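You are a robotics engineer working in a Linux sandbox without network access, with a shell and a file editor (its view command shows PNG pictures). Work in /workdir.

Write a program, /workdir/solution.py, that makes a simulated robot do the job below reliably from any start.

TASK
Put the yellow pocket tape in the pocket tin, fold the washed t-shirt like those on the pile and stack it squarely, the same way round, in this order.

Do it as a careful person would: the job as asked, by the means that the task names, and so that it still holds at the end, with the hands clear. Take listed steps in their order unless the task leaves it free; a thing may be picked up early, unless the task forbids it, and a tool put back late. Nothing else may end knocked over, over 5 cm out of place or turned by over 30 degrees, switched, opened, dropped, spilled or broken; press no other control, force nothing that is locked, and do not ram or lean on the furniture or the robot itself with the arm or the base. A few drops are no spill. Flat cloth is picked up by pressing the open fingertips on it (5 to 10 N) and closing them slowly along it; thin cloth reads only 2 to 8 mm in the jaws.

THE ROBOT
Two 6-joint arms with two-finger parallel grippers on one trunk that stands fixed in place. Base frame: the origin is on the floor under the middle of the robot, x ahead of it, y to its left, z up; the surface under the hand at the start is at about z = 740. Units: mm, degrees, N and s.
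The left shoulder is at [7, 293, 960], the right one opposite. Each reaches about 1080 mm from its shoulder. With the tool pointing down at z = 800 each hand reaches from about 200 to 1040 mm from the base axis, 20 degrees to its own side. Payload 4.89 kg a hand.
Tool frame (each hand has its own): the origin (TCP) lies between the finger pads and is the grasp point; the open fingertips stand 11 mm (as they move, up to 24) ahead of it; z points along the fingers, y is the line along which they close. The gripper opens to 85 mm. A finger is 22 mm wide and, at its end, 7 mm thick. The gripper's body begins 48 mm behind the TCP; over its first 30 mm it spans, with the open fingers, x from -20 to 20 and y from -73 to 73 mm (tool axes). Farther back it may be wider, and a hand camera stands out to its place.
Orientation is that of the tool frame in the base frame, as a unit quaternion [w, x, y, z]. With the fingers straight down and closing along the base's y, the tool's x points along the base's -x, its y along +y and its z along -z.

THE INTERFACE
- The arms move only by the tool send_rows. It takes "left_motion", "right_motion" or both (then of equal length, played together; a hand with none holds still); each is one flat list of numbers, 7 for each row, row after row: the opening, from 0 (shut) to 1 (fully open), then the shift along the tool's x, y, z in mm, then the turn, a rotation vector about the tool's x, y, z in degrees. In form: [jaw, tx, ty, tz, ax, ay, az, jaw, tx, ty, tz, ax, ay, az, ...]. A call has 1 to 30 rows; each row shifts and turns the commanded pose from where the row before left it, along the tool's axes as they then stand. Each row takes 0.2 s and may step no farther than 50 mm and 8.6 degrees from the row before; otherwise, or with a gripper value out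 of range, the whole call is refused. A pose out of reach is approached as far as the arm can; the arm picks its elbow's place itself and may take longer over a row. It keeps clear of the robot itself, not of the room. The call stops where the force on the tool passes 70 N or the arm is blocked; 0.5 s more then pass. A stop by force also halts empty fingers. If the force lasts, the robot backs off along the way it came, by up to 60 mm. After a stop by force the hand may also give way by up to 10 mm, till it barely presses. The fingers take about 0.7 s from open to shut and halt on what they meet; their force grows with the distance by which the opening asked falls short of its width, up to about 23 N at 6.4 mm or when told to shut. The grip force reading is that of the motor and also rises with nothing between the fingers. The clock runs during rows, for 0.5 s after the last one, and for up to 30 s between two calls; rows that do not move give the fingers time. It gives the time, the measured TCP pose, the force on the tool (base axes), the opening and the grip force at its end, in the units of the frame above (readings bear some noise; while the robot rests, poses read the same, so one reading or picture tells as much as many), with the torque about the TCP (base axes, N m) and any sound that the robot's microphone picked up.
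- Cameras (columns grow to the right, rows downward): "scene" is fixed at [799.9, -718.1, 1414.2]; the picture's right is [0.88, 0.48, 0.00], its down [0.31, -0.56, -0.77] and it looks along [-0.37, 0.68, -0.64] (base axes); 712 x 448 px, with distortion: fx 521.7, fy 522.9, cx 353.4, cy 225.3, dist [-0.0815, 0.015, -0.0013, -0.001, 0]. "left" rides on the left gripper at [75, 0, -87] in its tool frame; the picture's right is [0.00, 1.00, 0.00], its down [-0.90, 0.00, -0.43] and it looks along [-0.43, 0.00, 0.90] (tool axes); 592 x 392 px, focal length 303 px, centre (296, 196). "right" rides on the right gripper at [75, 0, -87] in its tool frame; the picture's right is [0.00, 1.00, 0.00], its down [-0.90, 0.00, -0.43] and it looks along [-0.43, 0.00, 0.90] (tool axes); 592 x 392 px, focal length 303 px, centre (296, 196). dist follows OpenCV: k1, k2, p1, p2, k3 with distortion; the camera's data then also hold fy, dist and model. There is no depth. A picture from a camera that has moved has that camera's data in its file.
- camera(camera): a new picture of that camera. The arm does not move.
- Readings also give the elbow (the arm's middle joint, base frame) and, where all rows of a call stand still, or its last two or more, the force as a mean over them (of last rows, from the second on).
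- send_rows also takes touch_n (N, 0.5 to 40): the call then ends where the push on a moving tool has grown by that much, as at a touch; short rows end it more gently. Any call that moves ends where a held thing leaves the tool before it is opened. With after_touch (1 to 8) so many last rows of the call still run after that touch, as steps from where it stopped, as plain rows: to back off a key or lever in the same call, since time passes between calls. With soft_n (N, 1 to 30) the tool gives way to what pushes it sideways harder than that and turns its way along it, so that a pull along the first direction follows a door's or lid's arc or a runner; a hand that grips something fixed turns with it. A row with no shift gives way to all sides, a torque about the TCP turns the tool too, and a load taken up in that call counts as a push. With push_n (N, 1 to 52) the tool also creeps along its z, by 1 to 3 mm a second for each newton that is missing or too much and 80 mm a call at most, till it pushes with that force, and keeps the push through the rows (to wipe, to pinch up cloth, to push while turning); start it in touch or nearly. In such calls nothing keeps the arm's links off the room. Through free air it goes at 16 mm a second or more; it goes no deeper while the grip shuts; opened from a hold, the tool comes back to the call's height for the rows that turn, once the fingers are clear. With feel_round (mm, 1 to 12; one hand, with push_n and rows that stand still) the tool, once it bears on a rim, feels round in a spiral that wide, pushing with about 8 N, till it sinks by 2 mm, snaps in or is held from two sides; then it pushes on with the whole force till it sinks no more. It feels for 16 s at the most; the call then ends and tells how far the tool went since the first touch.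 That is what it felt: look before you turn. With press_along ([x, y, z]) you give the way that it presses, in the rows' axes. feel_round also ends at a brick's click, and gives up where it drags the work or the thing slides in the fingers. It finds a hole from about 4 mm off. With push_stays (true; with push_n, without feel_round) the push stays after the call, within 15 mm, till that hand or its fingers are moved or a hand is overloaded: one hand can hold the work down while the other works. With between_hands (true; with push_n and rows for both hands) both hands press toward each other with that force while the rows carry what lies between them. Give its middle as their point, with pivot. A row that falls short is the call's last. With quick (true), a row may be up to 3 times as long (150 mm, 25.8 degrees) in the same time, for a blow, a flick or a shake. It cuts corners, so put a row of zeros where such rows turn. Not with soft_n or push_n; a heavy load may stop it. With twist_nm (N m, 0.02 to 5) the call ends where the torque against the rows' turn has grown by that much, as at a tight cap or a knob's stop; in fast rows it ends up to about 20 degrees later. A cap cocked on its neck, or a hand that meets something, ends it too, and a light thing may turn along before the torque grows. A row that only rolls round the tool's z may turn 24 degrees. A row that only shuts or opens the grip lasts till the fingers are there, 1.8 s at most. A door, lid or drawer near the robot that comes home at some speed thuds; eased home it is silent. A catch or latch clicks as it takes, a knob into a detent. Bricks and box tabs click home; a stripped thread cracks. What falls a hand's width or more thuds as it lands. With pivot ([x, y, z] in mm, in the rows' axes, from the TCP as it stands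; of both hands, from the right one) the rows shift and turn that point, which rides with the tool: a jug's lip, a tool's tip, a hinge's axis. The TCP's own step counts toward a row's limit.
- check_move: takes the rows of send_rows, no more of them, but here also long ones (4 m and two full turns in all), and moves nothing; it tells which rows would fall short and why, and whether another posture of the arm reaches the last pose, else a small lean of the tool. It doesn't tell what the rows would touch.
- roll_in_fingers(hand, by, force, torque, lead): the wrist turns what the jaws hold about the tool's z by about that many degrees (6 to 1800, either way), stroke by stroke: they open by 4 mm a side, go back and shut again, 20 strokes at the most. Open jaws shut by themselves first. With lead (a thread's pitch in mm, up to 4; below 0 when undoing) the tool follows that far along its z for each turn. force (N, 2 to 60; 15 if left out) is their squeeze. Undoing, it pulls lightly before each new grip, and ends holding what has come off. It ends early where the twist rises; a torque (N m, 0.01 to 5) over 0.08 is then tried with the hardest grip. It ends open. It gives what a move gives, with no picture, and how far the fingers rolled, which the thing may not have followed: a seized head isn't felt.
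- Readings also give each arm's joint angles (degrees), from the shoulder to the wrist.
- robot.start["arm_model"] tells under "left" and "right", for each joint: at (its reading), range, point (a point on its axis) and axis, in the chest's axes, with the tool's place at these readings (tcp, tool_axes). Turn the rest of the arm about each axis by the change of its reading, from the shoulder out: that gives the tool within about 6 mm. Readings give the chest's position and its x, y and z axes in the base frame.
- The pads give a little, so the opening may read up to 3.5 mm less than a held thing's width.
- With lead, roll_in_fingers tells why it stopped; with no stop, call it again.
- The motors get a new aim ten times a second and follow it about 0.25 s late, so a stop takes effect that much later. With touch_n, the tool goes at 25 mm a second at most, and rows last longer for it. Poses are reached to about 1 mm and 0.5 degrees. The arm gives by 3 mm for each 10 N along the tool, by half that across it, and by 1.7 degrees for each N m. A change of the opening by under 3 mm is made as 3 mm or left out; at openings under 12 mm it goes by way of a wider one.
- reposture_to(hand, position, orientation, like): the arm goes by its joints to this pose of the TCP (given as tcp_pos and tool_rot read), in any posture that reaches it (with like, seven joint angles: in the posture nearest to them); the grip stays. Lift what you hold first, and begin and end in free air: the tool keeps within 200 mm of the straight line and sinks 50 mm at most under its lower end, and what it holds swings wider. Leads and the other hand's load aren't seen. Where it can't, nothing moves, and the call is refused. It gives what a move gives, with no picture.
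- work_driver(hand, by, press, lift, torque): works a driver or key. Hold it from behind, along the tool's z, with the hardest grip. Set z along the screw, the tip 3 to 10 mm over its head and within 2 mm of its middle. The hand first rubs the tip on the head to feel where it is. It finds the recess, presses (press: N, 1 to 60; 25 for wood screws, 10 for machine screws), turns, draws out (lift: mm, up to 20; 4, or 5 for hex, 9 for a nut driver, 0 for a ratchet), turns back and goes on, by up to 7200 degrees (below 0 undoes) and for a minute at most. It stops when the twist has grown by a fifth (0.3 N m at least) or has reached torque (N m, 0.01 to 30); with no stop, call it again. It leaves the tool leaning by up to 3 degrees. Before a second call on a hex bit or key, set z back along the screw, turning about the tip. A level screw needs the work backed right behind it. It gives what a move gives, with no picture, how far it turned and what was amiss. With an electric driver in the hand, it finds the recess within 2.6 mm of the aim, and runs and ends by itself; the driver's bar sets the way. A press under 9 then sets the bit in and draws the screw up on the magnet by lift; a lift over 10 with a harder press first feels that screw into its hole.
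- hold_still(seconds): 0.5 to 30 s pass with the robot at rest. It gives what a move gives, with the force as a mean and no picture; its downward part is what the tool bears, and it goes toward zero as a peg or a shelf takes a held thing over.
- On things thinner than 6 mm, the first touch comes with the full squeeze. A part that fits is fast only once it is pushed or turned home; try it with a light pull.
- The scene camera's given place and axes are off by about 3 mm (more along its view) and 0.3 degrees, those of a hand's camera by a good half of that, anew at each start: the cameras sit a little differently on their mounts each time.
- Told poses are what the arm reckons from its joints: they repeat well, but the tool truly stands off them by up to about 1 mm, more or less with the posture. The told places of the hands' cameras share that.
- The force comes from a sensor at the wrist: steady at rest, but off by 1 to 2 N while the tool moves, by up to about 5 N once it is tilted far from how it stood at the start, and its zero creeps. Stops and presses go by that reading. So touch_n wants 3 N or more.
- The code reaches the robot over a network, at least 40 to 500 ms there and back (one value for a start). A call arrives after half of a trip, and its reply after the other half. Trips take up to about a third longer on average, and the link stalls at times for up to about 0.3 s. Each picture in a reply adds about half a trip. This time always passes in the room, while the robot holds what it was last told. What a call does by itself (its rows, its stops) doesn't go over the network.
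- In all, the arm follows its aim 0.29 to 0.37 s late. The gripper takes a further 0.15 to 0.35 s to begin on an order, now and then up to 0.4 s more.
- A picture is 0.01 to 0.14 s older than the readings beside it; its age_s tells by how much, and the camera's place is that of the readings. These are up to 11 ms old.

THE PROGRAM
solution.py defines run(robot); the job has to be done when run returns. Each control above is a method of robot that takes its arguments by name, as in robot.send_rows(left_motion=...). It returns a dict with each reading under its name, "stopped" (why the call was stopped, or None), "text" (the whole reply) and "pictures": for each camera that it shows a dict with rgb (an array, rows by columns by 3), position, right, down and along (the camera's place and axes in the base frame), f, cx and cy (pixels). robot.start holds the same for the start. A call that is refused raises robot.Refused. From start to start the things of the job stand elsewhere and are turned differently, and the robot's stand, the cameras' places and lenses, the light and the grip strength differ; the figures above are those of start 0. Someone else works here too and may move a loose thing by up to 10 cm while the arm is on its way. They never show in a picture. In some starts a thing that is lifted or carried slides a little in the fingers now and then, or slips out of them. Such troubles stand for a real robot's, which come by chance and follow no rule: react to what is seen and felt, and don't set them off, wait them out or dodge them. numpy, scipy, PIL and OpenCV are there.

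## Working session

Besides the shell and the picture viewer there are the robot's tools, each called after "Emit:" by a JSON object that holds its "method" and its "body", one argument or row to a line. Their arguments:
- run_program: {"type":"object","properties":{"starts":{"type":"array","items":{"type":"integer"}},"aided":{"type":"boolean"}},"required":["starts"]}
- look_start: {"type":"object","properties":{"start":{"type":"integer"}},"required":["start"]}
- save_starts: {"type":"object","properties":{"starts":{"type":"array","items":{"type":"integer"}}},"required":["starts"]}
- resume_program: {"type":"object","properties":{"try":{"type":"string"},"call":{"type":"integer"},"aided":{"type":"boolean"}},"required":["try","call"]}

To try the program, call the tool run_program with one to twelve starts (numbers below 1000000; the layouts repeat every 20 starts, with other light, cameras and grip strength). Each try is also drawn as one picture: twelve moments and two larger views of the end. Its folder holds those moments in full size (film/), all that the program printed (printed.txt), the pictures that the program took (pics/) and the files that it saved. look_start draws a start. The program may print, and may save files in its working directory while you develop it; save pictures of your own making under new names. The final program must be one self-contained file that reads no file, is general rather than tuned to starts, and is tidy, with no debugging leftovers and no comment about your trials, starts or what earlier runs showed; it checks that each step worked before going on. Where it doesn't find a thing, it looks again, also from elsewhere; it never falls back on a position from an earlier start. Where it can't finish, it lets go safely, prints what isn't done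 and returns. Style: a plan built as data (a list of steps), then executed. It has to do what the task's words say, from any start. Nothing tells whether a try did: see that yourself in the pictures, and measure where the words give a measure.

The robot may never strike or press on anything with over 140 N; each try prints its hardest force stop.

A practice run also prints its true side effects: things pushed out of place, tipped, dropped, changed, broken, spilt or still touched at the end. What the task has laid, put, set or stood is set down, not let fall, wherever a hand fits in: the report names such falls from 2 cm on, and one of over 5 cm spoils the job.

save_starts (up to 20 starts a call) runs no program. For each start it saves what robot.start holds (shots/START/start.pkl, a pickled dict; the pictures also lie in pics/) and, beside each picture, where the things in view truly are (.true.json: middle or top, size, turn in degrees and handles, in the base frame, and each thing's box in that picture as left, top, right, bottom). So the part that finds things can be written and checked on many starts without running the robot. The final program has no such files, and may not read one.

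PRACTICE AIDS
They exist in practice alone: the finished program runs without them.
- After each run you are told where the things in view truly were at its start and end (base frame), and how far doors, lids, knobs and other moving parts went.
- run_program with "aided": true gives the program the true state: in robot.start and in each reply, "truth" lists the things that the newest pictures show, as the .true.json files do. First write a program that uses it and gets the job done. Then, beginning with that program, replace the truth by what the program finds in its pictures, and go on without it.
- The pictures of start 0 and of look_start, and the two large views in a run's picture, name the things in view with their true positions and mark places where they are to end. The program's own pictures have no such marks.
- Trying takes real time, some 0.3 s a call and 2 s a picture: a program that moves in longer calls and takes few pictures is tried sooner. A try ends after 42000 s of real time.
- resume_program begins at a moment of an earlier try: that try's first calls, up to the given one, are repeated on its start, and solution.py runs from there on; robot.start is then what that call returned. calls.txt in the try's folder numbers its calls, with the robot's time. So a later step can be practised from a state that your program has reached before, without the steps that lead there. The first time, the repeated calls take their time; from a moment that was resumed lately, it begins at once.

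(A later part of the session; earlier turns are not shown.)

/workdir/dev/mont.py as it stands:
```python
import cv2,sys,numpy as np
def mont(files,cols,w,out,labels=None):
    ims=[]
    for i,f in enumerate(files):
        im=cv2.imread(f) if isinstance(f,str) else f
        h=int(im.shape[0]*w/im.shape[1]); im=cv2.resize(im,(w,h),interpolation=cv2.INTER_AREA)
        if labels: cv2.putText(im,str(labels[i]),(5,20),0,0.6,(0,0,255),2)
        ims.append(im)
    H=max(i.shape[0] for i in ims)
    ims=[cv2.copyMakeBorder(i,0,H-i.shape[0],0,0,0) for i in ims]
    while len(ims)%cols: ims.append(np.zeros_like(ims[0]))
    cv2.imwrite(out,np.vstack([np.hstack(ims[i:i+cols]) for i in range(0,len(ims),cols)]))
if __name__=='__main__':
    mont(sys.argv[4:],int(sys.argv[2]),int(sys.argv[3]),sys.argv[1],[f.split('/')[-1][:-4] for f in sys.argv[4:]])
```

```bash
cd /workdir/dev; for f in log.py x2.py x3.py mock.py test_plan.py meas.py show.py layouts.py t2.py gen.py ortho.py; do echo "#### $f"; cat $f; done; ls ../runs ../shots | head -100
```

```text
#### log.py

# ======================= DEV LOGGING
import os, sys, time, pickle
_LOG = open('log.txt', 'a'); _print = print
def print(*a, **k):
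    _print(*a, file=_LOG, flush=True)
    if a and str(a[0]).startswith(('Stopped', 'Done', 'The ')): _print(*a)
np.set_printoptions(linewidth=220, suppress=True, precision=1)
START = int(os.getcwd().split('start')[-1]); T0 = time.time(); TRUTH = {}
def _who():
    names = []; f = sys._getframe(2)
    while f and f.f_code.co_name != 'run':
        names.append(f.f_code.co_name); f = f.f_back
    return '<'.join(n for n in names if n not in ('follow', '_send', '<listcomp>'))[:45]
_send0 = Hands.send
def _send(self, motions, **o):
    st = _send0(self, motions, **o); r = self.readings
    print('%5.1f (%4d) %-40s' % (r['time'], time.time() - T0, _who()), *['| %s F%s w%.1f' % (np.round(self.poses[h]).astype(int), np.round(r[NAMES[h] + '_force']).astype(int), self.width(h)) for h in motions], (st or '')[:110], flush=True)
    for line in r['text'].split('\n'):
        if 'reach' in line or 'short' in line or 'sound' in line or 'thud' in line: print('   !!', line[:250])
    return st
Hands.send = _send
def snap(robot, cam):
    rep = robot.camera(camera=cam); TRUTH['now'] = rep.get('truth', [])
    return rep['pictures'][cam]
Hands.picture = lambda self, hand: View(snap(self.robot, NAMES[hand]))
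def truth(name):
    return [t for t in TRUTH.get('now', []) if name in t['name'] and 'centre' in t]
def cloth(tag=''):
    t = truth('washed')
    if t: print('   cloth', tag, {k: v for k, v in t[0].items() if k not in ('name', 'corners', 'box')})
_locate0 = locate
def locate(views, thing, near=None):
    p = _locate0(views, thing, near)
    key = {'tape': 'pocket tape', 'tin': 'pocket tin', 'pile': 'folded'}.get(thing.name)
    print('   found', thing.name, p, [(t['centre'], t['yaw'] + 90 * (key == 'folded'), t['tilt']) for t in truth(key)] if key else '')
    if not key: cloth()
    return p

_follow0 = Hands.follow
def _follow(self, keys, **o):
    r = _follow0(self, keys, **o)
    if sys._getframe(1).f_code.co_name == 'fold' and DEV_PICS:
        snap(self.robot, 'scene'); cloth()
        if DEV_PICS > 1: snap(self.robot, 'left'); snap(self.robot, 'right')
    return r
Hands.follow = _follow
DEV_PICS = 1
_plan_layout0 = plan_layout
def plan_layout(*a):
    r = _plan_layout0(*a); print('   PLAN strip', r[1], 'spot', r[2], 'args', a); return r
def sideviews(job):
    """oblique looks at the stack from the left and from the right"""
    h = job.hands; c = job.pile
    for side in (1, -1):
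        n = unit(c[2] + 90) * side
        pose = np.r_[c[:2] + 300 * n, 930, c[2] - 90, -n * (35 if side > 0 else 75)]
        if side < 0: pose = np.r_[c[:2] + 330 * n, 930, c[2] + 90, -n * 35]
        if posture(RIGHT, pose[None])[1][0] > 10:
            h.travel({RIGHT: pose}); h.picture(RIGHT)
    cloth('final'); print('   piles', [(t['centre'], t['yaw'] + 90) for t in truth('folded')])
#### x2.py
DEV_PICS = 2
roll, end = [(20, 25), (0, 25), (35, 25), (20, 35), (0, 35), (35, 35)][[1, 2, 4, 6, 14, 16].index(START)]
CROSS_FOLD = CROSS_FOLD._replace(lay=[(185, 0, 395, -90, roll), (-155, 0, end + 15, -90, roll), (-178, 0, end, -90, roll)])
PLAN.insert(-2, ('views', sideviews))
#### x3.py
def run(robot):
    import re
    rng = np.random.default_rng(START); hands = Hands(robot); hands.travel(dict(enumerate(PARKED))); out = []
    ALL = sum([pickle.load(open(f'/workdir/dev/p{i}.pkl', 'rb')) for i in (0, 1)], [])
    S = np.concatenate([np.r_[P, P[:3], P[:3], above(P[:1], 60), above(P[:1], 120)] for P in ALL])
    G = margins(S, 2000)[:, 0]; body = START % 3 == 0
    S = S[S[..., 0].min(1) < 330] if body else S[G < 70]
    sc = np.array([40, 40, 25, 6, 12, 12])
    while len(out) < 300:
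        p0 = S[rng.integers(len(S))]
        if body:
            d = rng.normal(0, .6, (2, 6)) * sc; h = p0[:, 0].argmin(); d[1 - h] = 0; d[h, 0] = -130; d[h, 2] = abs(d[h, 2])
            p = p0 + d; q = p0.copy(); q[h, 0] += 40
            if margins(finer([q, p], 6), 2000)[:, 0].min() < 20:
                p[1 - h] = q[1 - h] = PARKED[1 - h] + [100, 300 * (1 if h else -1), 0, 0, 0, 0]
            if margins(finer([q, p], 6), 2000)[:, 0].min() < 20: continue
        else:
            C = p0 + rng.normal(0, 1, (60, 2, 6)) * sc * rng.uniform(.5, 1.6); C[..., 2] = np.maximum(C[..., 2], 742); m = margins(C, 2000)
            a = (m[:, 1:].min(1) > 5) & (m[:, 0] < -15) & (m[:, 0] > -45); b = (m[:, 1:].min(1) > 5) & (m[:, 0] > 50)
            if not a.any() or not b.any(): continue
            p = C[a][0]; q = C[b][np.argmin(np.abs((C[b] - p) / sc).sum((1, 2)))]
        for pre in ([[PARKED[0], (PARKED[1] + q[1]) / 2], [PARKED[0], q[1]], [(PARKED[0] + q[0]) / 2, q[1]]], [[(PARKED[0] + q[0]) / 2, PARKED[1]], [q[0], PARKED[1]], [q[0], (PARKED[1] + q[1]) / 2]]):
            path = np.concatenate([[hands.poses], pre, finer([q, p], 26)]); m = margins(finer(path[:5], 8), 2000)
            if m.min() > 0 and m[:, 0].min() > 40: break
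        else: continue
        mo = {}
        for h in BOTH:
            tcp, turn = tool_frame(path[:, h]); back = turn[:-1].inv()
            mo[NAMES[h] + '_motion'] = np.round(np.c_[np.full(30, .5), back.apply(np.diff(tcp, axis=0)), (back * turn[1:]).as_rotvec(degrees=True)], 3).ravel().tolist()
        try: text = robot.check_move(**mo)['text']
        except robot.Refused as e: print('refused', e); continue
        out.append((path, text))
    pickle.dump(out, open('gaps.pkl', 'wb')); print('Done', len(out))
#### mock.py
import sys,pickle,time,json
exec(''.join(open(f).read() for f in sorted(__import__('glob').glob('/workdir/dev/src/[a-z]_*.py'))))
from layouts import layout
from views import views as saved
np.set_printoptions(linewidth=200,suppress=True,precision=0)
class Robot:
    class Refused(Exception): pass
    def __init__(s,k):
        s.start=pickle.load(open(f'/workdir/shots/{k}/start.pkl','rb')); s.r=dict(s.start); s.t=0; s.worst=[]; s.yaw=[0,0]; s.calls=0
    def send_rows(s,**kw):
        s.calls+=1; r=dict(s.r); r['stopped']=None; P=[]; n=max(len(v)//7 for k,v in kw.items() if 'motion' in k)
        assert 1<=n<=30
        for h in BOTH:
            p=np.array(r[NAMES[h]+'_tcp_pos']); R=Rotation.from_quat(np.roll(r[NAMES[h]+'_tool_rot'],-1)); Q=[]
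            rows=np.reshape(kw.get(NAMES[h]+'_motion',[-1,0,0,0,0,0,0]*n),(-1,7)); assert len(rows)==n
            for row in rows:
                assert np.linalg.norm(row[1:4])<=50 and np.linalg.norm(row[4:])<=8.6,row
                p=p+R.apply(row[1:4]); R=R*Rotation.from_rotvec(row[4:],degrees=True); Q.append(hand_pose(p,R,s.yaw[h])); s.yaw[h]=Q[-1][3]
            r[NAMES[h]+'_tcp_pos']=p; r[NAMES[h]+'_tool_rot']=np.roll(R.as_quat(),1); P.append(Q)
            if row[0]>=0: assert row[0]<=1; r[NAMES[h]+'_grip_width']=max(4,85*row[0]) if not (row[0]==.5) else 52
        m=margins(np.array(P).swapaxes(0,1),FAR).min(0); s.t+=n*.2+.8
        if m.min()<12: print('   call',s.calls,sys._getframe(3).f_code.co_name,sys._getframe(4).f_code.co_name,m)
        s.r=r; return r
    def hold_still(s,seconds): s.t+=seconds; return s.r
    def camera(s,camera): return {'pictures':{camera:None}}
View=lambda p:None
for k in map(int,sys.argv[1:]):
    L=layout(k); FAR=L['hem']+752; t=[t for t in saved(k)['truth'] if 'tape' in t['name']][0]
    T={'tape':np.array([*t['centre'][:2],t['yaw']]),'tin':np.array(L['tin']),'shirt':np.array([L['hem'],L['cy'],0.]),'pile':np.array(L['pile'],float)}
    def locate(views,thing,near=None):
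        if near is None: return T[thing.name]
        job=sys._getframe(1).f_locals['self']
        if thing is TAPE and job.hands.jaws[0]==.78: return T['tin']
        return getattr(job,{'side-folded shirt':'strip'}.get(thing.name,thing.name))
    table_edges=lambda v:Edges(L['hem']-38,FAR,L['cy']+735)
    print('layout',k); r=Robot(k); t0=time.time(); run(r); print('  time %.0f calls %d cpu %.0f'%(r.t,r.calls,time.time()-t0),flush=True)
#### test_plan.py
import sys,pickle,time
exec(''.join(open(f'/workdir/dev/src/{f}.py').read() for f in ('a_head','b_vision','c_arm','d_plan')))
from layouts import layout
np.set_printoptions(linewidth=200,suppress=True)
_pf=plan_fold; N=[0]
def plan_fold(*a):
    N[0]+=1; return _pf(*a)
for k in map(int,sys.argv[1:]):
    L=layout(k); t0=time.time(); N[0]=0
    shirt=np.array([L['hem'],L['cy'],0.]); pile=np.array(L['pile'],float); far=L['hem']+752
    try: sides,strip,spot=plan_layout(shirt,np.array(L['tin'],float),pile,800,Edges(L['hem']-38,far,L['cy']+735))
    except Trouble as e: print(k,e,N); continue
    t=time.time()-t0; n=N[0]
    cross,m=plan_fold(strip,spot,CROSS_FOLD,800,far); r=relative(pile,spot)
    print(k,'strip',np.round(placed(strip,[(340,0)])[0]),strip[2],'left %.0f skew %.0f'%(r[1],np.degrees(np.arctan2(-r[0],r[1]))),'spot',np.round(spot),'t %.0f n %d'%(t,n))
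    for P in (sides,cross):
        print('    m',np.round(margins(P,far).min(0)),'yaw',np.round(P[0,:,3]),np.round(P[-1,:,3]),'lean',[tuple(int(v) for v in r) for r in np.round(np.linalg.norm(P[::4,:,4:],axis=-1))],flush=True)
#### meas.py
import sys,glob,numpy as np,cv2
sys.path.insert(0,'/workdir/dev')
from ortho import load,project
def unit(a): return np.array([np.cos(np.radians(a)),np.sin(np.radians(a))])
def framed(f,pose,z,s0,s1,w,res=1.25,boxes=(),label=''):
    """ortho in a thing's frame: up = along, left = left"""
    c=load(f); S,T=np.meshgrid(np.arange(s1,s0,-res),np.arange(w,-w,-res),indexing='ij')
    P=np.array(pose[:2])+S[...,None]*unit(pose[2])+T[...,None]*unit(pose[2]+90)
    uv=project(c,np.concatenate([P,np.full(S.shape+(1,),z)],-1)).astype(np.float32)
    im=cv2.remap(c['rgb'][...,::-1].copy(),uv[...,0],uv[...,1],cv2.INTER_CUBIC)
    px=lambda s,t:(int(round((w-t)/res)),int(round((s1-s)/res)))
    for (a,b,r,l),col in boxes: cv2.rectangle(im,px(a,r),px(b,l),col,1)
    cv2.putText(im,label,(3,14),0,0.5,(255,255,255),1)
    return im
#### show.py
import sys,glob,re,numpy as np,cv2
sys.path.insert(0,'/workdir/dev')
from mont import mont
run=sys.argv[1]; cols=int(sys.argv[2]); w=int(sys.argv[3])
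fs=[glob.glob(f'/workdir/runs/{run}/pics/{n}*.png')[0] for n in sys.argv[4:]]
mont(fs,cols,w,'/workdir/dev/a.png',[f.split('/')[-1][:-4] for f in fs])
#### layouts.py
import json,numpy as np
PILE={0:(518,-887,-93),1:(458,-738,-106),2:(561,-800,-89),3:(448,-759,-101),4:(541,-856,-89),5:(480,-746,-106),6:(587,-823,-94),7:(422,-690,-85),8:(584,-806,-90),9:(558,-677,-98),10:(541,-810,-101),11:(651,-755,-79),12:(481,-806,-87),13:(511,-608,-93),14:(516,-787,-86),15:(494,-649,-84),16:(533,-698,-96),17:(649,-924,-103),18:(610,-775,-89),19:(606,-827,-69)}
def layout(i):
    T={}
    for c in ['scene','left','right']:
        for t in json.load(open(f'/workdir/shots/{i}/pics/000_{c}.true.json'))['things']:
            if 'centre' in t: T[t['name'].split()[0]]=t
    cx,cy=T['washed']['centre'][:2]; hem=cx-367
    p=PILE.get(i,(hem+280,cy-510,-90))
    return dict(hem=hem,cy=cy,tin=(*T['pocket']['centre'][:2],T['pocket']['yaw']),pile=(p[0],p[1],p[2]+90))
#### t2.py
import pickle,re,collections,glob
src=''.join(open(f'/workdir/dev/src/{f}.py').read() for f in ('a_head','b_vision','c_arm','d_plan'))
i=src.index("    links = [(0 * out"); j=src.index("    twist = np.degrees")
src=src[:i]+'''    p = PAR
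    up = (elbow / UPPER_ARM)
    links = [(0 * out - 100 * UP, 0 * out + p[19] * UP), (p[0] * side, p[1] * side),
             (p[2] * side, elbow + p[20] * side), (elbow + p[3] * side, elbow + p[4] * side),
             (elbow + p[5] * side, end + p[6] * side), (end + p[7] * side, end + p[8] * side),
             (end + p[9] * last, wrist + p[10] * last), (wrist + p[11] * z, tcp + p[12] * z),
             (tcp + p[13] * z - p[14] * y, tcp + p[13] * z + p[14] * y), (tcp - 60 * z, tcp + p[15] * z),
             (tcp - 100 * z + p[16] * x, tcp + p[17] * z + p[18] * x)]
'''+src[j:]
exec(src)
np.set_printoptions(linewidth=200,suppress=True,precision=0)
B=[];F=[];BB=[];FB=[]
for f in glob.glob('/workdir/runs/01[12]_start*/gaps.pkl'):
  for path,text in pickle.load(open(f,'rb')):
    m=[(int(a),b,NAMES.index(h)) for h,a,b in re.findall(r'(left|right) hand[^\n]*?\(row (\d+): ([^;)]*)',text)]
    if not m: F.append(path[-1]); continue
    i,why,h=min(m)
    if i<=4: continue
    if 'other arm' in why: B.append((path[i-1]+path[i])/2)
    elif 'body' in why: BB.append(((path[i-1]+path[i])/2,h))
B=np.array(B);F=np.array(F); print(len(B),len(F),len(BB))
pickle.dump((B,F,BB),open('bound.pkl','wb'))
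P0=np.array([38,168,141,27,193,7,-124,-141,-7,-31,9,-33,-87,-40,40,15,-68,-88,94.,20,141]); R0=LINK_RADII.copy()
def res(v,show=False):
    global PAR,LINK_RADII
    PAR=v[:21]; LINK_RADII=v[21:]
    g=lambda X:link_gap(posture(0,X[:,0])[0],posture(1,X[:,1])[0])
    gb=g(B); gf=g(F)
    if show: print('boundary',np.percentile(gb,[0,5,25,50,75,95,99,100]),'free',np.percentile(gf,[0,5,25,50])); return gb
    return np.r_[gb*np.where(gb>0,2,1),0.7*np.minimum(gf,0),0.4*(v-np.r_[P0,R0])]
res(np.r_[P0,R0],1)
r=least_squares(res,np.r_[P0,R0],x_scale=10,diff_step=0.01,max_nfev=25); print(r.x[:21],r.x[21:]); gb=res(r.x,1)
for P in ([[341,-67,863,0,-4,0],[913,-116,876,0,5,0]],[[366,-139,786,-3,-21,1],[972,-176,784,-3,23,-2]],[[428,-38,864,0,3,0],[935,-161,908,0,13,0]],[[369,-33,842,0,-3,0],[972,-37,835,0,23,0]],[[266,-38,860,0,0,0],[870,-38,860,0,0,0]],[[382,-233,825,77,20,-3],[332,-449,823,77,3,1]]):
    print(margins(np.array([P],float),1100)[0,0])
def gaps(first,second):
    points = first[:, :, None, 0] + np.linspace(0, 1, 41)[:, None] * np.diff(first, axis=2)
    way = np.diff(second, axis=2)[:, None, None, :, 0]
    offset = points[:, :, :, None] - second[:, None, None, :, 0]
    part = np.clip((offset * way).sum(-1) / (way * way).sum(-1), 0, 1)
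    distance = np.linalg.norm(offset - part[..., None] * way, axis=-1).min(2)
    return (distance - LINK_RADII[:, None] - LINK_RADII)
G=gaps(posture(0,B[:,0])[0],posture(1,B[:,1])[0]).reshape(len(B),-1); j=G.argmin(1)
for k in np.unique(j):
    if (j==k).sum()>4: print(k//11,k%11,(j==k).sum(),np.percentile(G.min(1)[j==k],[0,25,50,75,100]))
#### gen.py
import sys,pickle,time
exec(''.join(open(f'/workdir/dev/src/{f}.py').read() for f in ('a_head','b_vision','c_arm','d_plan')))
from layouts import layout
_pf=plan_fold; ALL=[]
def plan_fold(*a):
    r=_pf(*a); ALL.append(r[0]); return r
for k in map(int,sys.argv[2:]):
    L=layout(k)
    try: plan_layout(np.array([L['hem'],L['cy'],0.]),np.array(L['tin'],float),np.array(L['pile'],float),800,Edges(L['hem']-38,L['hem']+752,L['cy']+735))
    except Trouble as e: print(k,e)
pickle.dump(ALL,open(sys.argv[1],'wb'))
#### ortho.py
import numpy as np, cv2, json
def load(f):
    d=json.load(open(f.replace('.png','.json'))); d={k:(np.array(v) if isinstance(v,list) else v) for k,v in d.items()}
    d['rgb']=cv2.imread(f)[...,::-1].copy(); return d
def project(c,P):
    v=P-c['position']; z=v@c['along']; z=np.where(z>1,z,1e-3); x=v@c['right']/z; y=v@c['down']/z
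    if 'dist' in c:
        k1,k2,p1,p2,k3=c['dist']; r=x*x+y*y; g=1+k1*r+k2*r*r+k3*r**3
        x,y=x*g+2*p1*x*y+p2*(r+2*x*x), y*g+p1*(r+2*y*y)+2*p2*x*y
    return np.stack([c['f']*x+c['cx']-0.5,c.get('fy',c['f'])*y+c['cy']-0.5],-1)
def ortho(c,z,x0,x1,y0,y1,res=2.0,grid=100):
    """up = +x, left = +y"""
    X,Y=np.meshgrid(np.arange(x1,x0,-res),np.arange(y1,y0,-res),indexing='ij')
    uv=project(c,np.stack([X,Y,np.full_like(X,z)],-1)).astype(np.float32)
    im=cv2.remap(c['rgb'][...,::-1].copy(),uv[...,0],uv[...,1],cv2.INTER_CUBIC)
    px=lambda x,y:(int(round((y1-y)/res)),int(round((x1-x)/res)))
    if grid:
        for x in range(int(np.ceil(x0/grid))*grid,int(x1),grid):
            cv2.putText(im,str(x),(0,px(x,0)[1]+4),0,0.4,(0,255,0),1)
            for y in range(int(np.ceil(y0/grid))*grid,int(y1),grid): cv2.drawMarker(im,px(x,y),(0,255,0),0,5)
        for y in range(int(np.ceil(y0/grid))*grid,int(y1),grid): cv2.putText(im,str(y),(px(0,y)[0]-15,12),0,0.4,(0,255,0),1)
    return im,px
../runs:
002_start0
003_start10
004_start4
005_start10
005_start9
006_start0
006_start1
006_start10
006_start11
006_start2
006_start3
006_start4
006_start5
006_start6
006_start7
006_start8
006_start9
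007_start1
007_start10
007_start15
007_start3
007_start5
007_start7
008_start12
008_start13
008_start14
008_start15
008_start16
008_start17
008_start18
008_start19
009_start0
009_start1
009_start11
009_start12
009_start13
009_start14
009_start15
009_start16
009_start17
009_start2
009_start3
009_start8
010_start1
010_start14
010_start16
010_start2
010_start4
010_start6
011_start1
011_start2
011_start3
012_start1
012_start2
012_start3
012_start4

../shots:
0
1
10
11
12
13
14
15
16
17
18
19
2
3
4
5
6
7
8
9
```

View /workdir/start0/pics/000_scene.png

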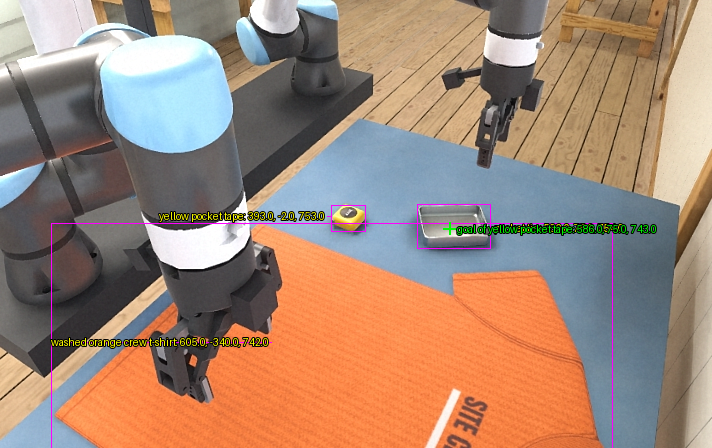

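```bash
cd /workdir/runs/010_start1; ls . pics film; cat log.txt | cut -c1-330
```

```text
.:
calls.txt
film
film.png
log.txt
pics
printed.txt
solution.py

film:
00_0s.png
01_20s.png
02_34s.png
03_61s.png
04_73s.png
05_81s.png
06_87s.png
07_102s.png
08_124s.png
09_143s.png
10_159s.png
11_177s.png

pics:
000_left.json
000_left.png
000_right.json
000_right.png
000_scene.json
000_scene.png
002_left.json
002_left.png
003_right.json
003_right.png
006_left.json
006_left.png
007_right.json
007_right.png
010_left.json
010_left.png
012_left.json
012_left.png
024_left.json
024_left.png
027_left.json
027_left.png
035_scene.json
035_scene.png
036_left.json
036_left.png
037_right.json
037_right.png
040_scene.json
040_scene.png
041_left.json
041_left.png
042_right.json
042_right.png
046_scene.json
046_scene.png
047_left.json
047_left.png
048_right.json
048_right.png
051_scene.json
051_scene.png
052_left.json
052_left.png
053_right.json
053_right.png
058_right.json
058_right.png
061_right.json
061_right.png
072_right.json
072_right.png
079_scene.json
079_scene.png
080_left.json
080_left.png
081_right.json
081_right.png
083_scene.json
083_scene.png
084_left.json
084_left.png
085_right.json
085_right.png
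089_scene.json
089_scene.png
090_left.json
090_left.png
091_right.json
091_right.png
095_right.json
095_right.png
098_right.json
098_right.png
100_right.json
100_right.png
102_right.json
102_right.png
  4.5 (  14) _follow<travel<look<survey               | [ 526  171 1135    0  -14    0] F[-2 -1  0] w85.0 | [ 527 -720 1134    0  -14    0] F[0 0 0] w85.0 
  8.9 (  30) _follow<travel<look<survey               | [ 715   39 1147    0   -1   -8] F[ 0 -1  0] w85.0 | [ 760 -514 1140    0   -8   -1] F[-1  0  0] w85.0 
   found tape [290.3 160.8 -43.5] [([288.0, 157.0, 753.0], -133.0, 0)]
   found tin [533.7 207.4  -1. ] []
   found shirt [ 236.  -188.4    0. ] 
   cloth  {'centre': [605.0, -190.0, 742.0], 'top_z': 747.0, 'own_corners': [[238.0, 59.0, 742.0], [238.0, -439.0, 742.0], [787.0, -552.0, 741.0], [787.0, 172.0, 741.0]], 'lies_open': 1.0, 'neck': [918.0, -190.0, 742.0]}
   found pile [ 458.2 -739.8  -15.6] []
 13.4 (  45) _follow<travel<look<find<tape_in_tin<put_tape | [579 207 994   0 -14   0] F[-1 -1  0] w85.0 | [ 760 -514 1140    0   -8   -1] F[0 0 0] w85.0 
   found tin [534.4 207.7  -1.2] [([535.0, 206.0, 754.0], -1.0, 0)]
 16.6 (  56) _follow<travel<look<find<tape_in_tin<put_tape | [337 160 894   0 -14   0] F[-1 -1  1] w85.0 | [ 760 -514 1140    0   -8   -1] F[-1  0  0] w85.0 
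   found tape [287.9 159.6 -42.5] [([288.0, 157.0, 753.0], -133.0, 0)]
 20.0 (  65) _follow<travel<carry_tape<put_tape       | [287 159 783 -43   0   0] F[ 0 -1  1] w81.1 | [ 760 -514 1140    0   -8   -1] F[ 0  0 -1] w85.0 
 22.7 (  73) _follow<move<carry_tape<put_tape         | [288 160 742 -43   0   0] F[ 0 -1  0] w81.1 
 24.4 (  77) grip<carry_tape<put_tape                 | [288 160 742 -43   0   0] F[ 0 -1  0] w51.9 
 27.5 (  85) _follow<move<carry_tape<put_tape         | [535 208 789 -91   0   0] F[-1  0  0] w51.9 
 30.8 (  93) _follow<move<carry_tape<put_tape         | [535 208 746 -91   0   0] F[ 0 -1  1] w51.9 stopped in row 13 (left hand): the force on the tool changed by as much as was asked; the commanded pose now l
 32.3 (  96) grip<put_tape                            | [535 208 746 -91   0   0] F[ 0 -1  1] w66.3 
 34.0 (  98) _follow<withdraw<put_tape                | [534 208 806 -91   0   0] F[0 0 0] w66.3 | [ 760 -514 1139    0   -8   -1] F[0 0 0] w85.0 
 38.1 ( 106) _follow<travel<look<find<tape_in_tin<put_tape | [580 208 995   0 -14   0] F[-1 -2  1] w66.3 | [ 760 -514 1140    0   -8   -1] F[0 0 0] w85.0 
   found tin [534.5 207.8  -0.9] [([535.0, 206.0, 754.0], -1.0, 0)]
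 40.8 ( 112) _follow<travel<look<find<tape_in_tin<put_tape | [580 208 894   0 -14   0] F[-1 -2  0] w66.3 | [ 759 -514 1140    0   -8   -1] F[0 0 0] w85.0 
   found tape [534.7 208.1  -1.2] [([535.0, 206.0, 757.0], 179.0, 0)]
   PLAN strip [806. 460. -90.] spot [ 530.9 -386.3  -15.6] args (array([ 236. , -188.4,    0. ]), array([534.5, 207.8,  -0.9]), array([ 458.2, -739.8,  -15.6]), 800.0, Edges(near=np.float64(280.0), far=np.float64(995.0), left=np.float64(545.0)))
 50.6 ( 140) _follow<travel<pinch<fold<fold_sides     | [266 -38 770   0   0   0] F[ 0 -1  1] w42.5 | [870 -38 770   0   0   0] F[0 0 0] w42.9 
 52.1 ( 148) _follow<pinch<fold<fold_sides            | [265 -39 745   0   0   0] F[ 0 -2  0] w42.5 | [871 -38 745   0   0   0] F[0 0 0] w42.9 
 60.8 ( 366) grip<pinch<fold<fold_sides               | [266 -39 742   0   0   0] F[0 0 6] w3.9 | [871 -38 742   0   0   0] F[-2 -1  7] w4.3 
 65.9 ( 479) _follow<fold<fold_sides                  | [ 362  -24 1268  -45    6    7] F[ 0 -2 -1] w3.9 | [ 789 -452 1264  -45   12    7] F[-2  0 -2] w4.3 
   cloth  {'centre': [602.0, -266.0, 1083.0], 'top_z': 1281.0, 'own_corners': [[353.0, 8.0, 1192.0], [339.0, -9.0, 881.0], [731.0, -397.0, 765.0], [748.0, -388.0, 1071.0]], 'lies_open': 0.09, 'neck': [815.0, -488.0, 1131.0]}
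 72.6 ( 617) _follow<fold<fold_sides                  | [ 873  430 1268  -92   23    1] F[ 2 -1  0] w3.9 | [ 850 -174 1271  -92   25    6] F[-1 -1 -1] w4.3 
   cloth  {'centre': [859.0, 88.0, 1085.0], 'top_z': 1284.0, 'own_corners': [[892.0, 457.0, 1194.0], [862.0, 455.0, 881.0], [841.0, -96.0, 768.0], [880.0, -101.0, 1081.0]], 'lies_open': 0.09, 'neck': [845.0, -218.0, 1133.0]}
 80.9 ( 772) _follow<fold<fold_sides                  | [ 680  431 1006  -92    4    0] F[ 0 -2  0] w3.9 | [ 657 -173 1005  -92    4    2] F[-1  0  0] w3.9 
   cloth  {'centre': [678.0, 89.0, 851.0], 'top_z': 1019.0, 'own_corners': [[699.0, 458.0, 930.0], [736.0, 454.0, 742.0], [841.0, -85.0, 742.0], [680.0, -100.0, 812.0]], 'lies_open': 0.3, 'neck': [637.0, -218.0, 872.0]}
 86.8 ( 901) _follow<fold<fold_sides                  | [947 431 750 -90   0   0] F[-1 -1  2] w3.9 | [ 949 -175  751  -90    4    2] F[-1  1  0] w4.3 
   cloth  {'centre': [814.0, 89.0, 747.0], 'top_z': 765.0, 'own_corners': [[886.0, 456.0, 752.0], [755.0, 453.0, 741.0], [859.0, -79.0, 741.0], [771.0, -97.0, 745.0]], 'lies_open': 0.56, 'neck': [814.0, -220.0, 742.0]}
 89.5 ( 971) grip<release<fold<fold_sides             | [948 431 749 -90   0   0] F[ 0 -1  1] w33.5 | [ 949 -175  751  -90    4    2] F[-1  0  0] w34.3 
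 91.2 (1004) _follow<withdraw<release<fold<fold_sides | [948 431 809 -90   0   0] F[ 0 -1  0] w33.9 | [ 947 -177  811  -90    4    2] F[ 0 -1  0] w34.3 
 95.7 (1018) _follow<travel<look<find<check_strip     | [948 430 809 -90   0   0] F[ 0 -1  1] w33.5 | [ 755  -80 1149    0   -1    7] F[0 0 0] w34.3 
   found side-folded shirt [808.2 458.5 -89.6] 
   cloth  {'centre': [813.0, 89.0, 746.0], 'top_z': 764.0, 'own_corners': [[883.0, 455.0, 750.0], [756.0, 453.0, 741.0], [859.0, -79.0, 741.0], [770.0, -97.0, 745.0]], 'lies_open': 0.56, 'neck': [813.0, -220.0, 742.0]}
101.5 (1031) _follow<travel<look<find<see_pile<fetch_pile | [948 430 809 -90   0   0] F[0 0 0] w33.9 | [ 586 -763 1094    0  -14    0] F[0 0 0] w34.3 
   found pile [ 457.6 -740.   -15.2] [([458.0, -738.0, 789.0], -16.0, 0), ([464.0, -745.0, 769.0], -15.0, 0), ([470.0, -737.0, 749.0], -18.0, 0)]
106.9 (1042) _follow<travel<slide_pile<fetch_pile     | [948 430 809 -90   0   0] F[ 0 -1  1] w33.5 | [ 419 -914  829 -105    0    0] F[0 0 0] w85.0 
108.8 (1046) _follow<move<slide_pile<fetch_pile       | [ 418 -913  754 -105    0    0] F[0 0 0] w85.0 
110.5 (1048) _follow<move<slide_pile<fetch_pile       | [ 418 -914  734 -105    0    0] F[0 0 0] w85.0 
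112.1 (1053) _follow<move<slide_pile<fetch_pile       | [ 423 -892  734 -105    0    0] F[ 0 -3  0] w85.0 
117.0 (1080) _follow<move<slide_pile<fetch_pile       | [ 497 -536  735 -105    0    0] F[-1 -2  0] w85.0 
119.1 (1086) _follow<move<slide_pile<fetch_pile       | [ 491 -560  834 -105    0    0] F[ 0  0 -1] w85.0 
123.8 (1094) _follow<travel<look<find<see_pile<slide_pile< | [948 430 809 -90   0   0] F[ 0 -1  1] w33.5 | [ 658 -408 1094    0  -14    0] F[ 0  0 -1] w85.0 
   found pile [ 529.1 -380.7  -13.1] [([529.0, -379.0, 789.0], -14.0, 0), ([536.0, -387.0, 769.0], -13.0, 0), ([540.0, -388.0, 749.0], -15.0, 0)]
133.1 (1117) _follow<travel<pinch<fold<fold_onto_pile | [920 139 772   0   2   0] F[ 0 -2  1] w42.9 | [700 137 773   0   2   0] F[-1  0  0] w42.9 
134.6 (1136) _follow<pinch<fold<fold_onto_pile        | [921 139 749   1   2   0] F[ 0 -1  1] w42.9 | [701 137 748   1   2   0] F[0 0 0] w42.9 
138.5 (1256) grip<pinch<fold<fold_onto_pile           | [922 139 744   1   2   0] F[-1 -1  8] w7.4 | [702 138 745   1   2   0] F[-1  0  8] w7.4 
142.9 (1377) _follow<fold<fold_onto_pile              | [ 921  140 1136    0   18  -21] F[1 0 1] w6.6 | [ 699  138 1135    0   10    9] F[ 0  0 -1] w7.0 
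   cloth  {'centre': [818.0, 136.0, 979.0], 'top_z': 1157.0, 'own_corners': [[939.0, 142.0, 834.0], [744.0, 153.0, 827.0], [794.0, 153.0, 882.0], [833.0, 142.0, 886.0]], 'lies_open': 0.08, 'neck': [821.0, 107.0, 793.0]}
149.6 (1527) _follow<fold<fold_onto_pile              | [ 734 -315 1196   77   46  -26] F[2 0 0] w5.9 | [ 685 -531 1192   77    3    3] F[ 0  0 -1] w6.2 
   cloth  {'centre': [712.0, -426.0, 1038.0], 'top_z': 1213.0, 'own_corners': [[707.0, -340.0, 892.0], [670.0, -510.0, 878.0], [693.0, -450.0, 928.0], [705.0, -396.0, 957.0]], 'lies_open': 0.08, 'neck': [732.0, -408.0, 859.0]}
158.7 (1729) _follow<fold<fold_onto_pile              | [ 382 -233  825   77   20   -3] F[2 0 2] w5.1 | [ 332 -449  823   77    3    1] F[ 1 -1  0] w6.2 
   cloth  {'centre': [501.0, -376.0, 814.0], 'top_z': 840.0, 'own_corners': [[637.0, -311.0, 805.0], [591.0, -501.0, 803.0], [588.0, -419.0, 806.0], [571.0, -355.0, 806.0]], 'lies_open': 0.32, 'neck': [682.0, -420.0, 800.0]}
161.2 (1802) grip<release<fold<fold_onto_pile         | [ 382 -232  825   77   20   -3] F[ 2 -1  1] w33.9 | [ 332 -448  823   77    3    1] F[ 0 -1  0] w34.3 
162.9 (1814) _follow<withdraw<release<fold<fold_onto_pile | [ 369 -231  883   77   20   -3] F[ 1 -1  0] w33.9 | [ 329 -449  884   77    3    1] F[ 0  0 -1] w34.3 
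166.8 (1820) _follow<travel<look<find<see_pile        | [ 449  330 1002    0    0    0] F[ 0 -1  1] w33.9 | [ 658 -400 1096    0  -14    0] F[0 0 0] w34.3 
   found pile None [([529.0, -379.0, 789.0], -14.0, 0), ([536.0, -387.0, 769.0], -13.0, 0), ([540.0, -388.0, 749.0], -15.0, 0)]
169.1 (1827) _follow<travel<look<find<see_pile        | [ 449  330 1002    0    0    0] F[ 0 -1  1] w33.9 | [ 657 -400 1174    0  -14    0] F[0 0 0] w34.3 
   found pile None [([529.0, -379.0, 789.0], -14.0, 0), ([536.0, -387.0, 769.0], -13.0, 0)]
172.7 (1834) _follow<travel<look<find<see_pile        | [ 449  330 1002    0    0    0] F[ 0 -1  1] w33.9 | [ 652 -572 1174  -30  -12    7] F[0 1 0] w34.3 
   found pile None []
176.1 (1842) _follow<travel<look<find<see_pile        | [ 449  330 1002    0    0    0] F[-1 -1  1] w33.9 | [ 653 -227 1173   30  -12   -7] F[0 0 0] w34.3 
   found pile None []
Stopped: the pile is not to be seen
Not done: look at the stack; views; slide the pile back to its place; take the hands clear
```

```bash
cd /workdir/dev; python show.py 010_start1 3 592 058 061 072 095 098 100 102 089 090
```

```text
(no output)
```

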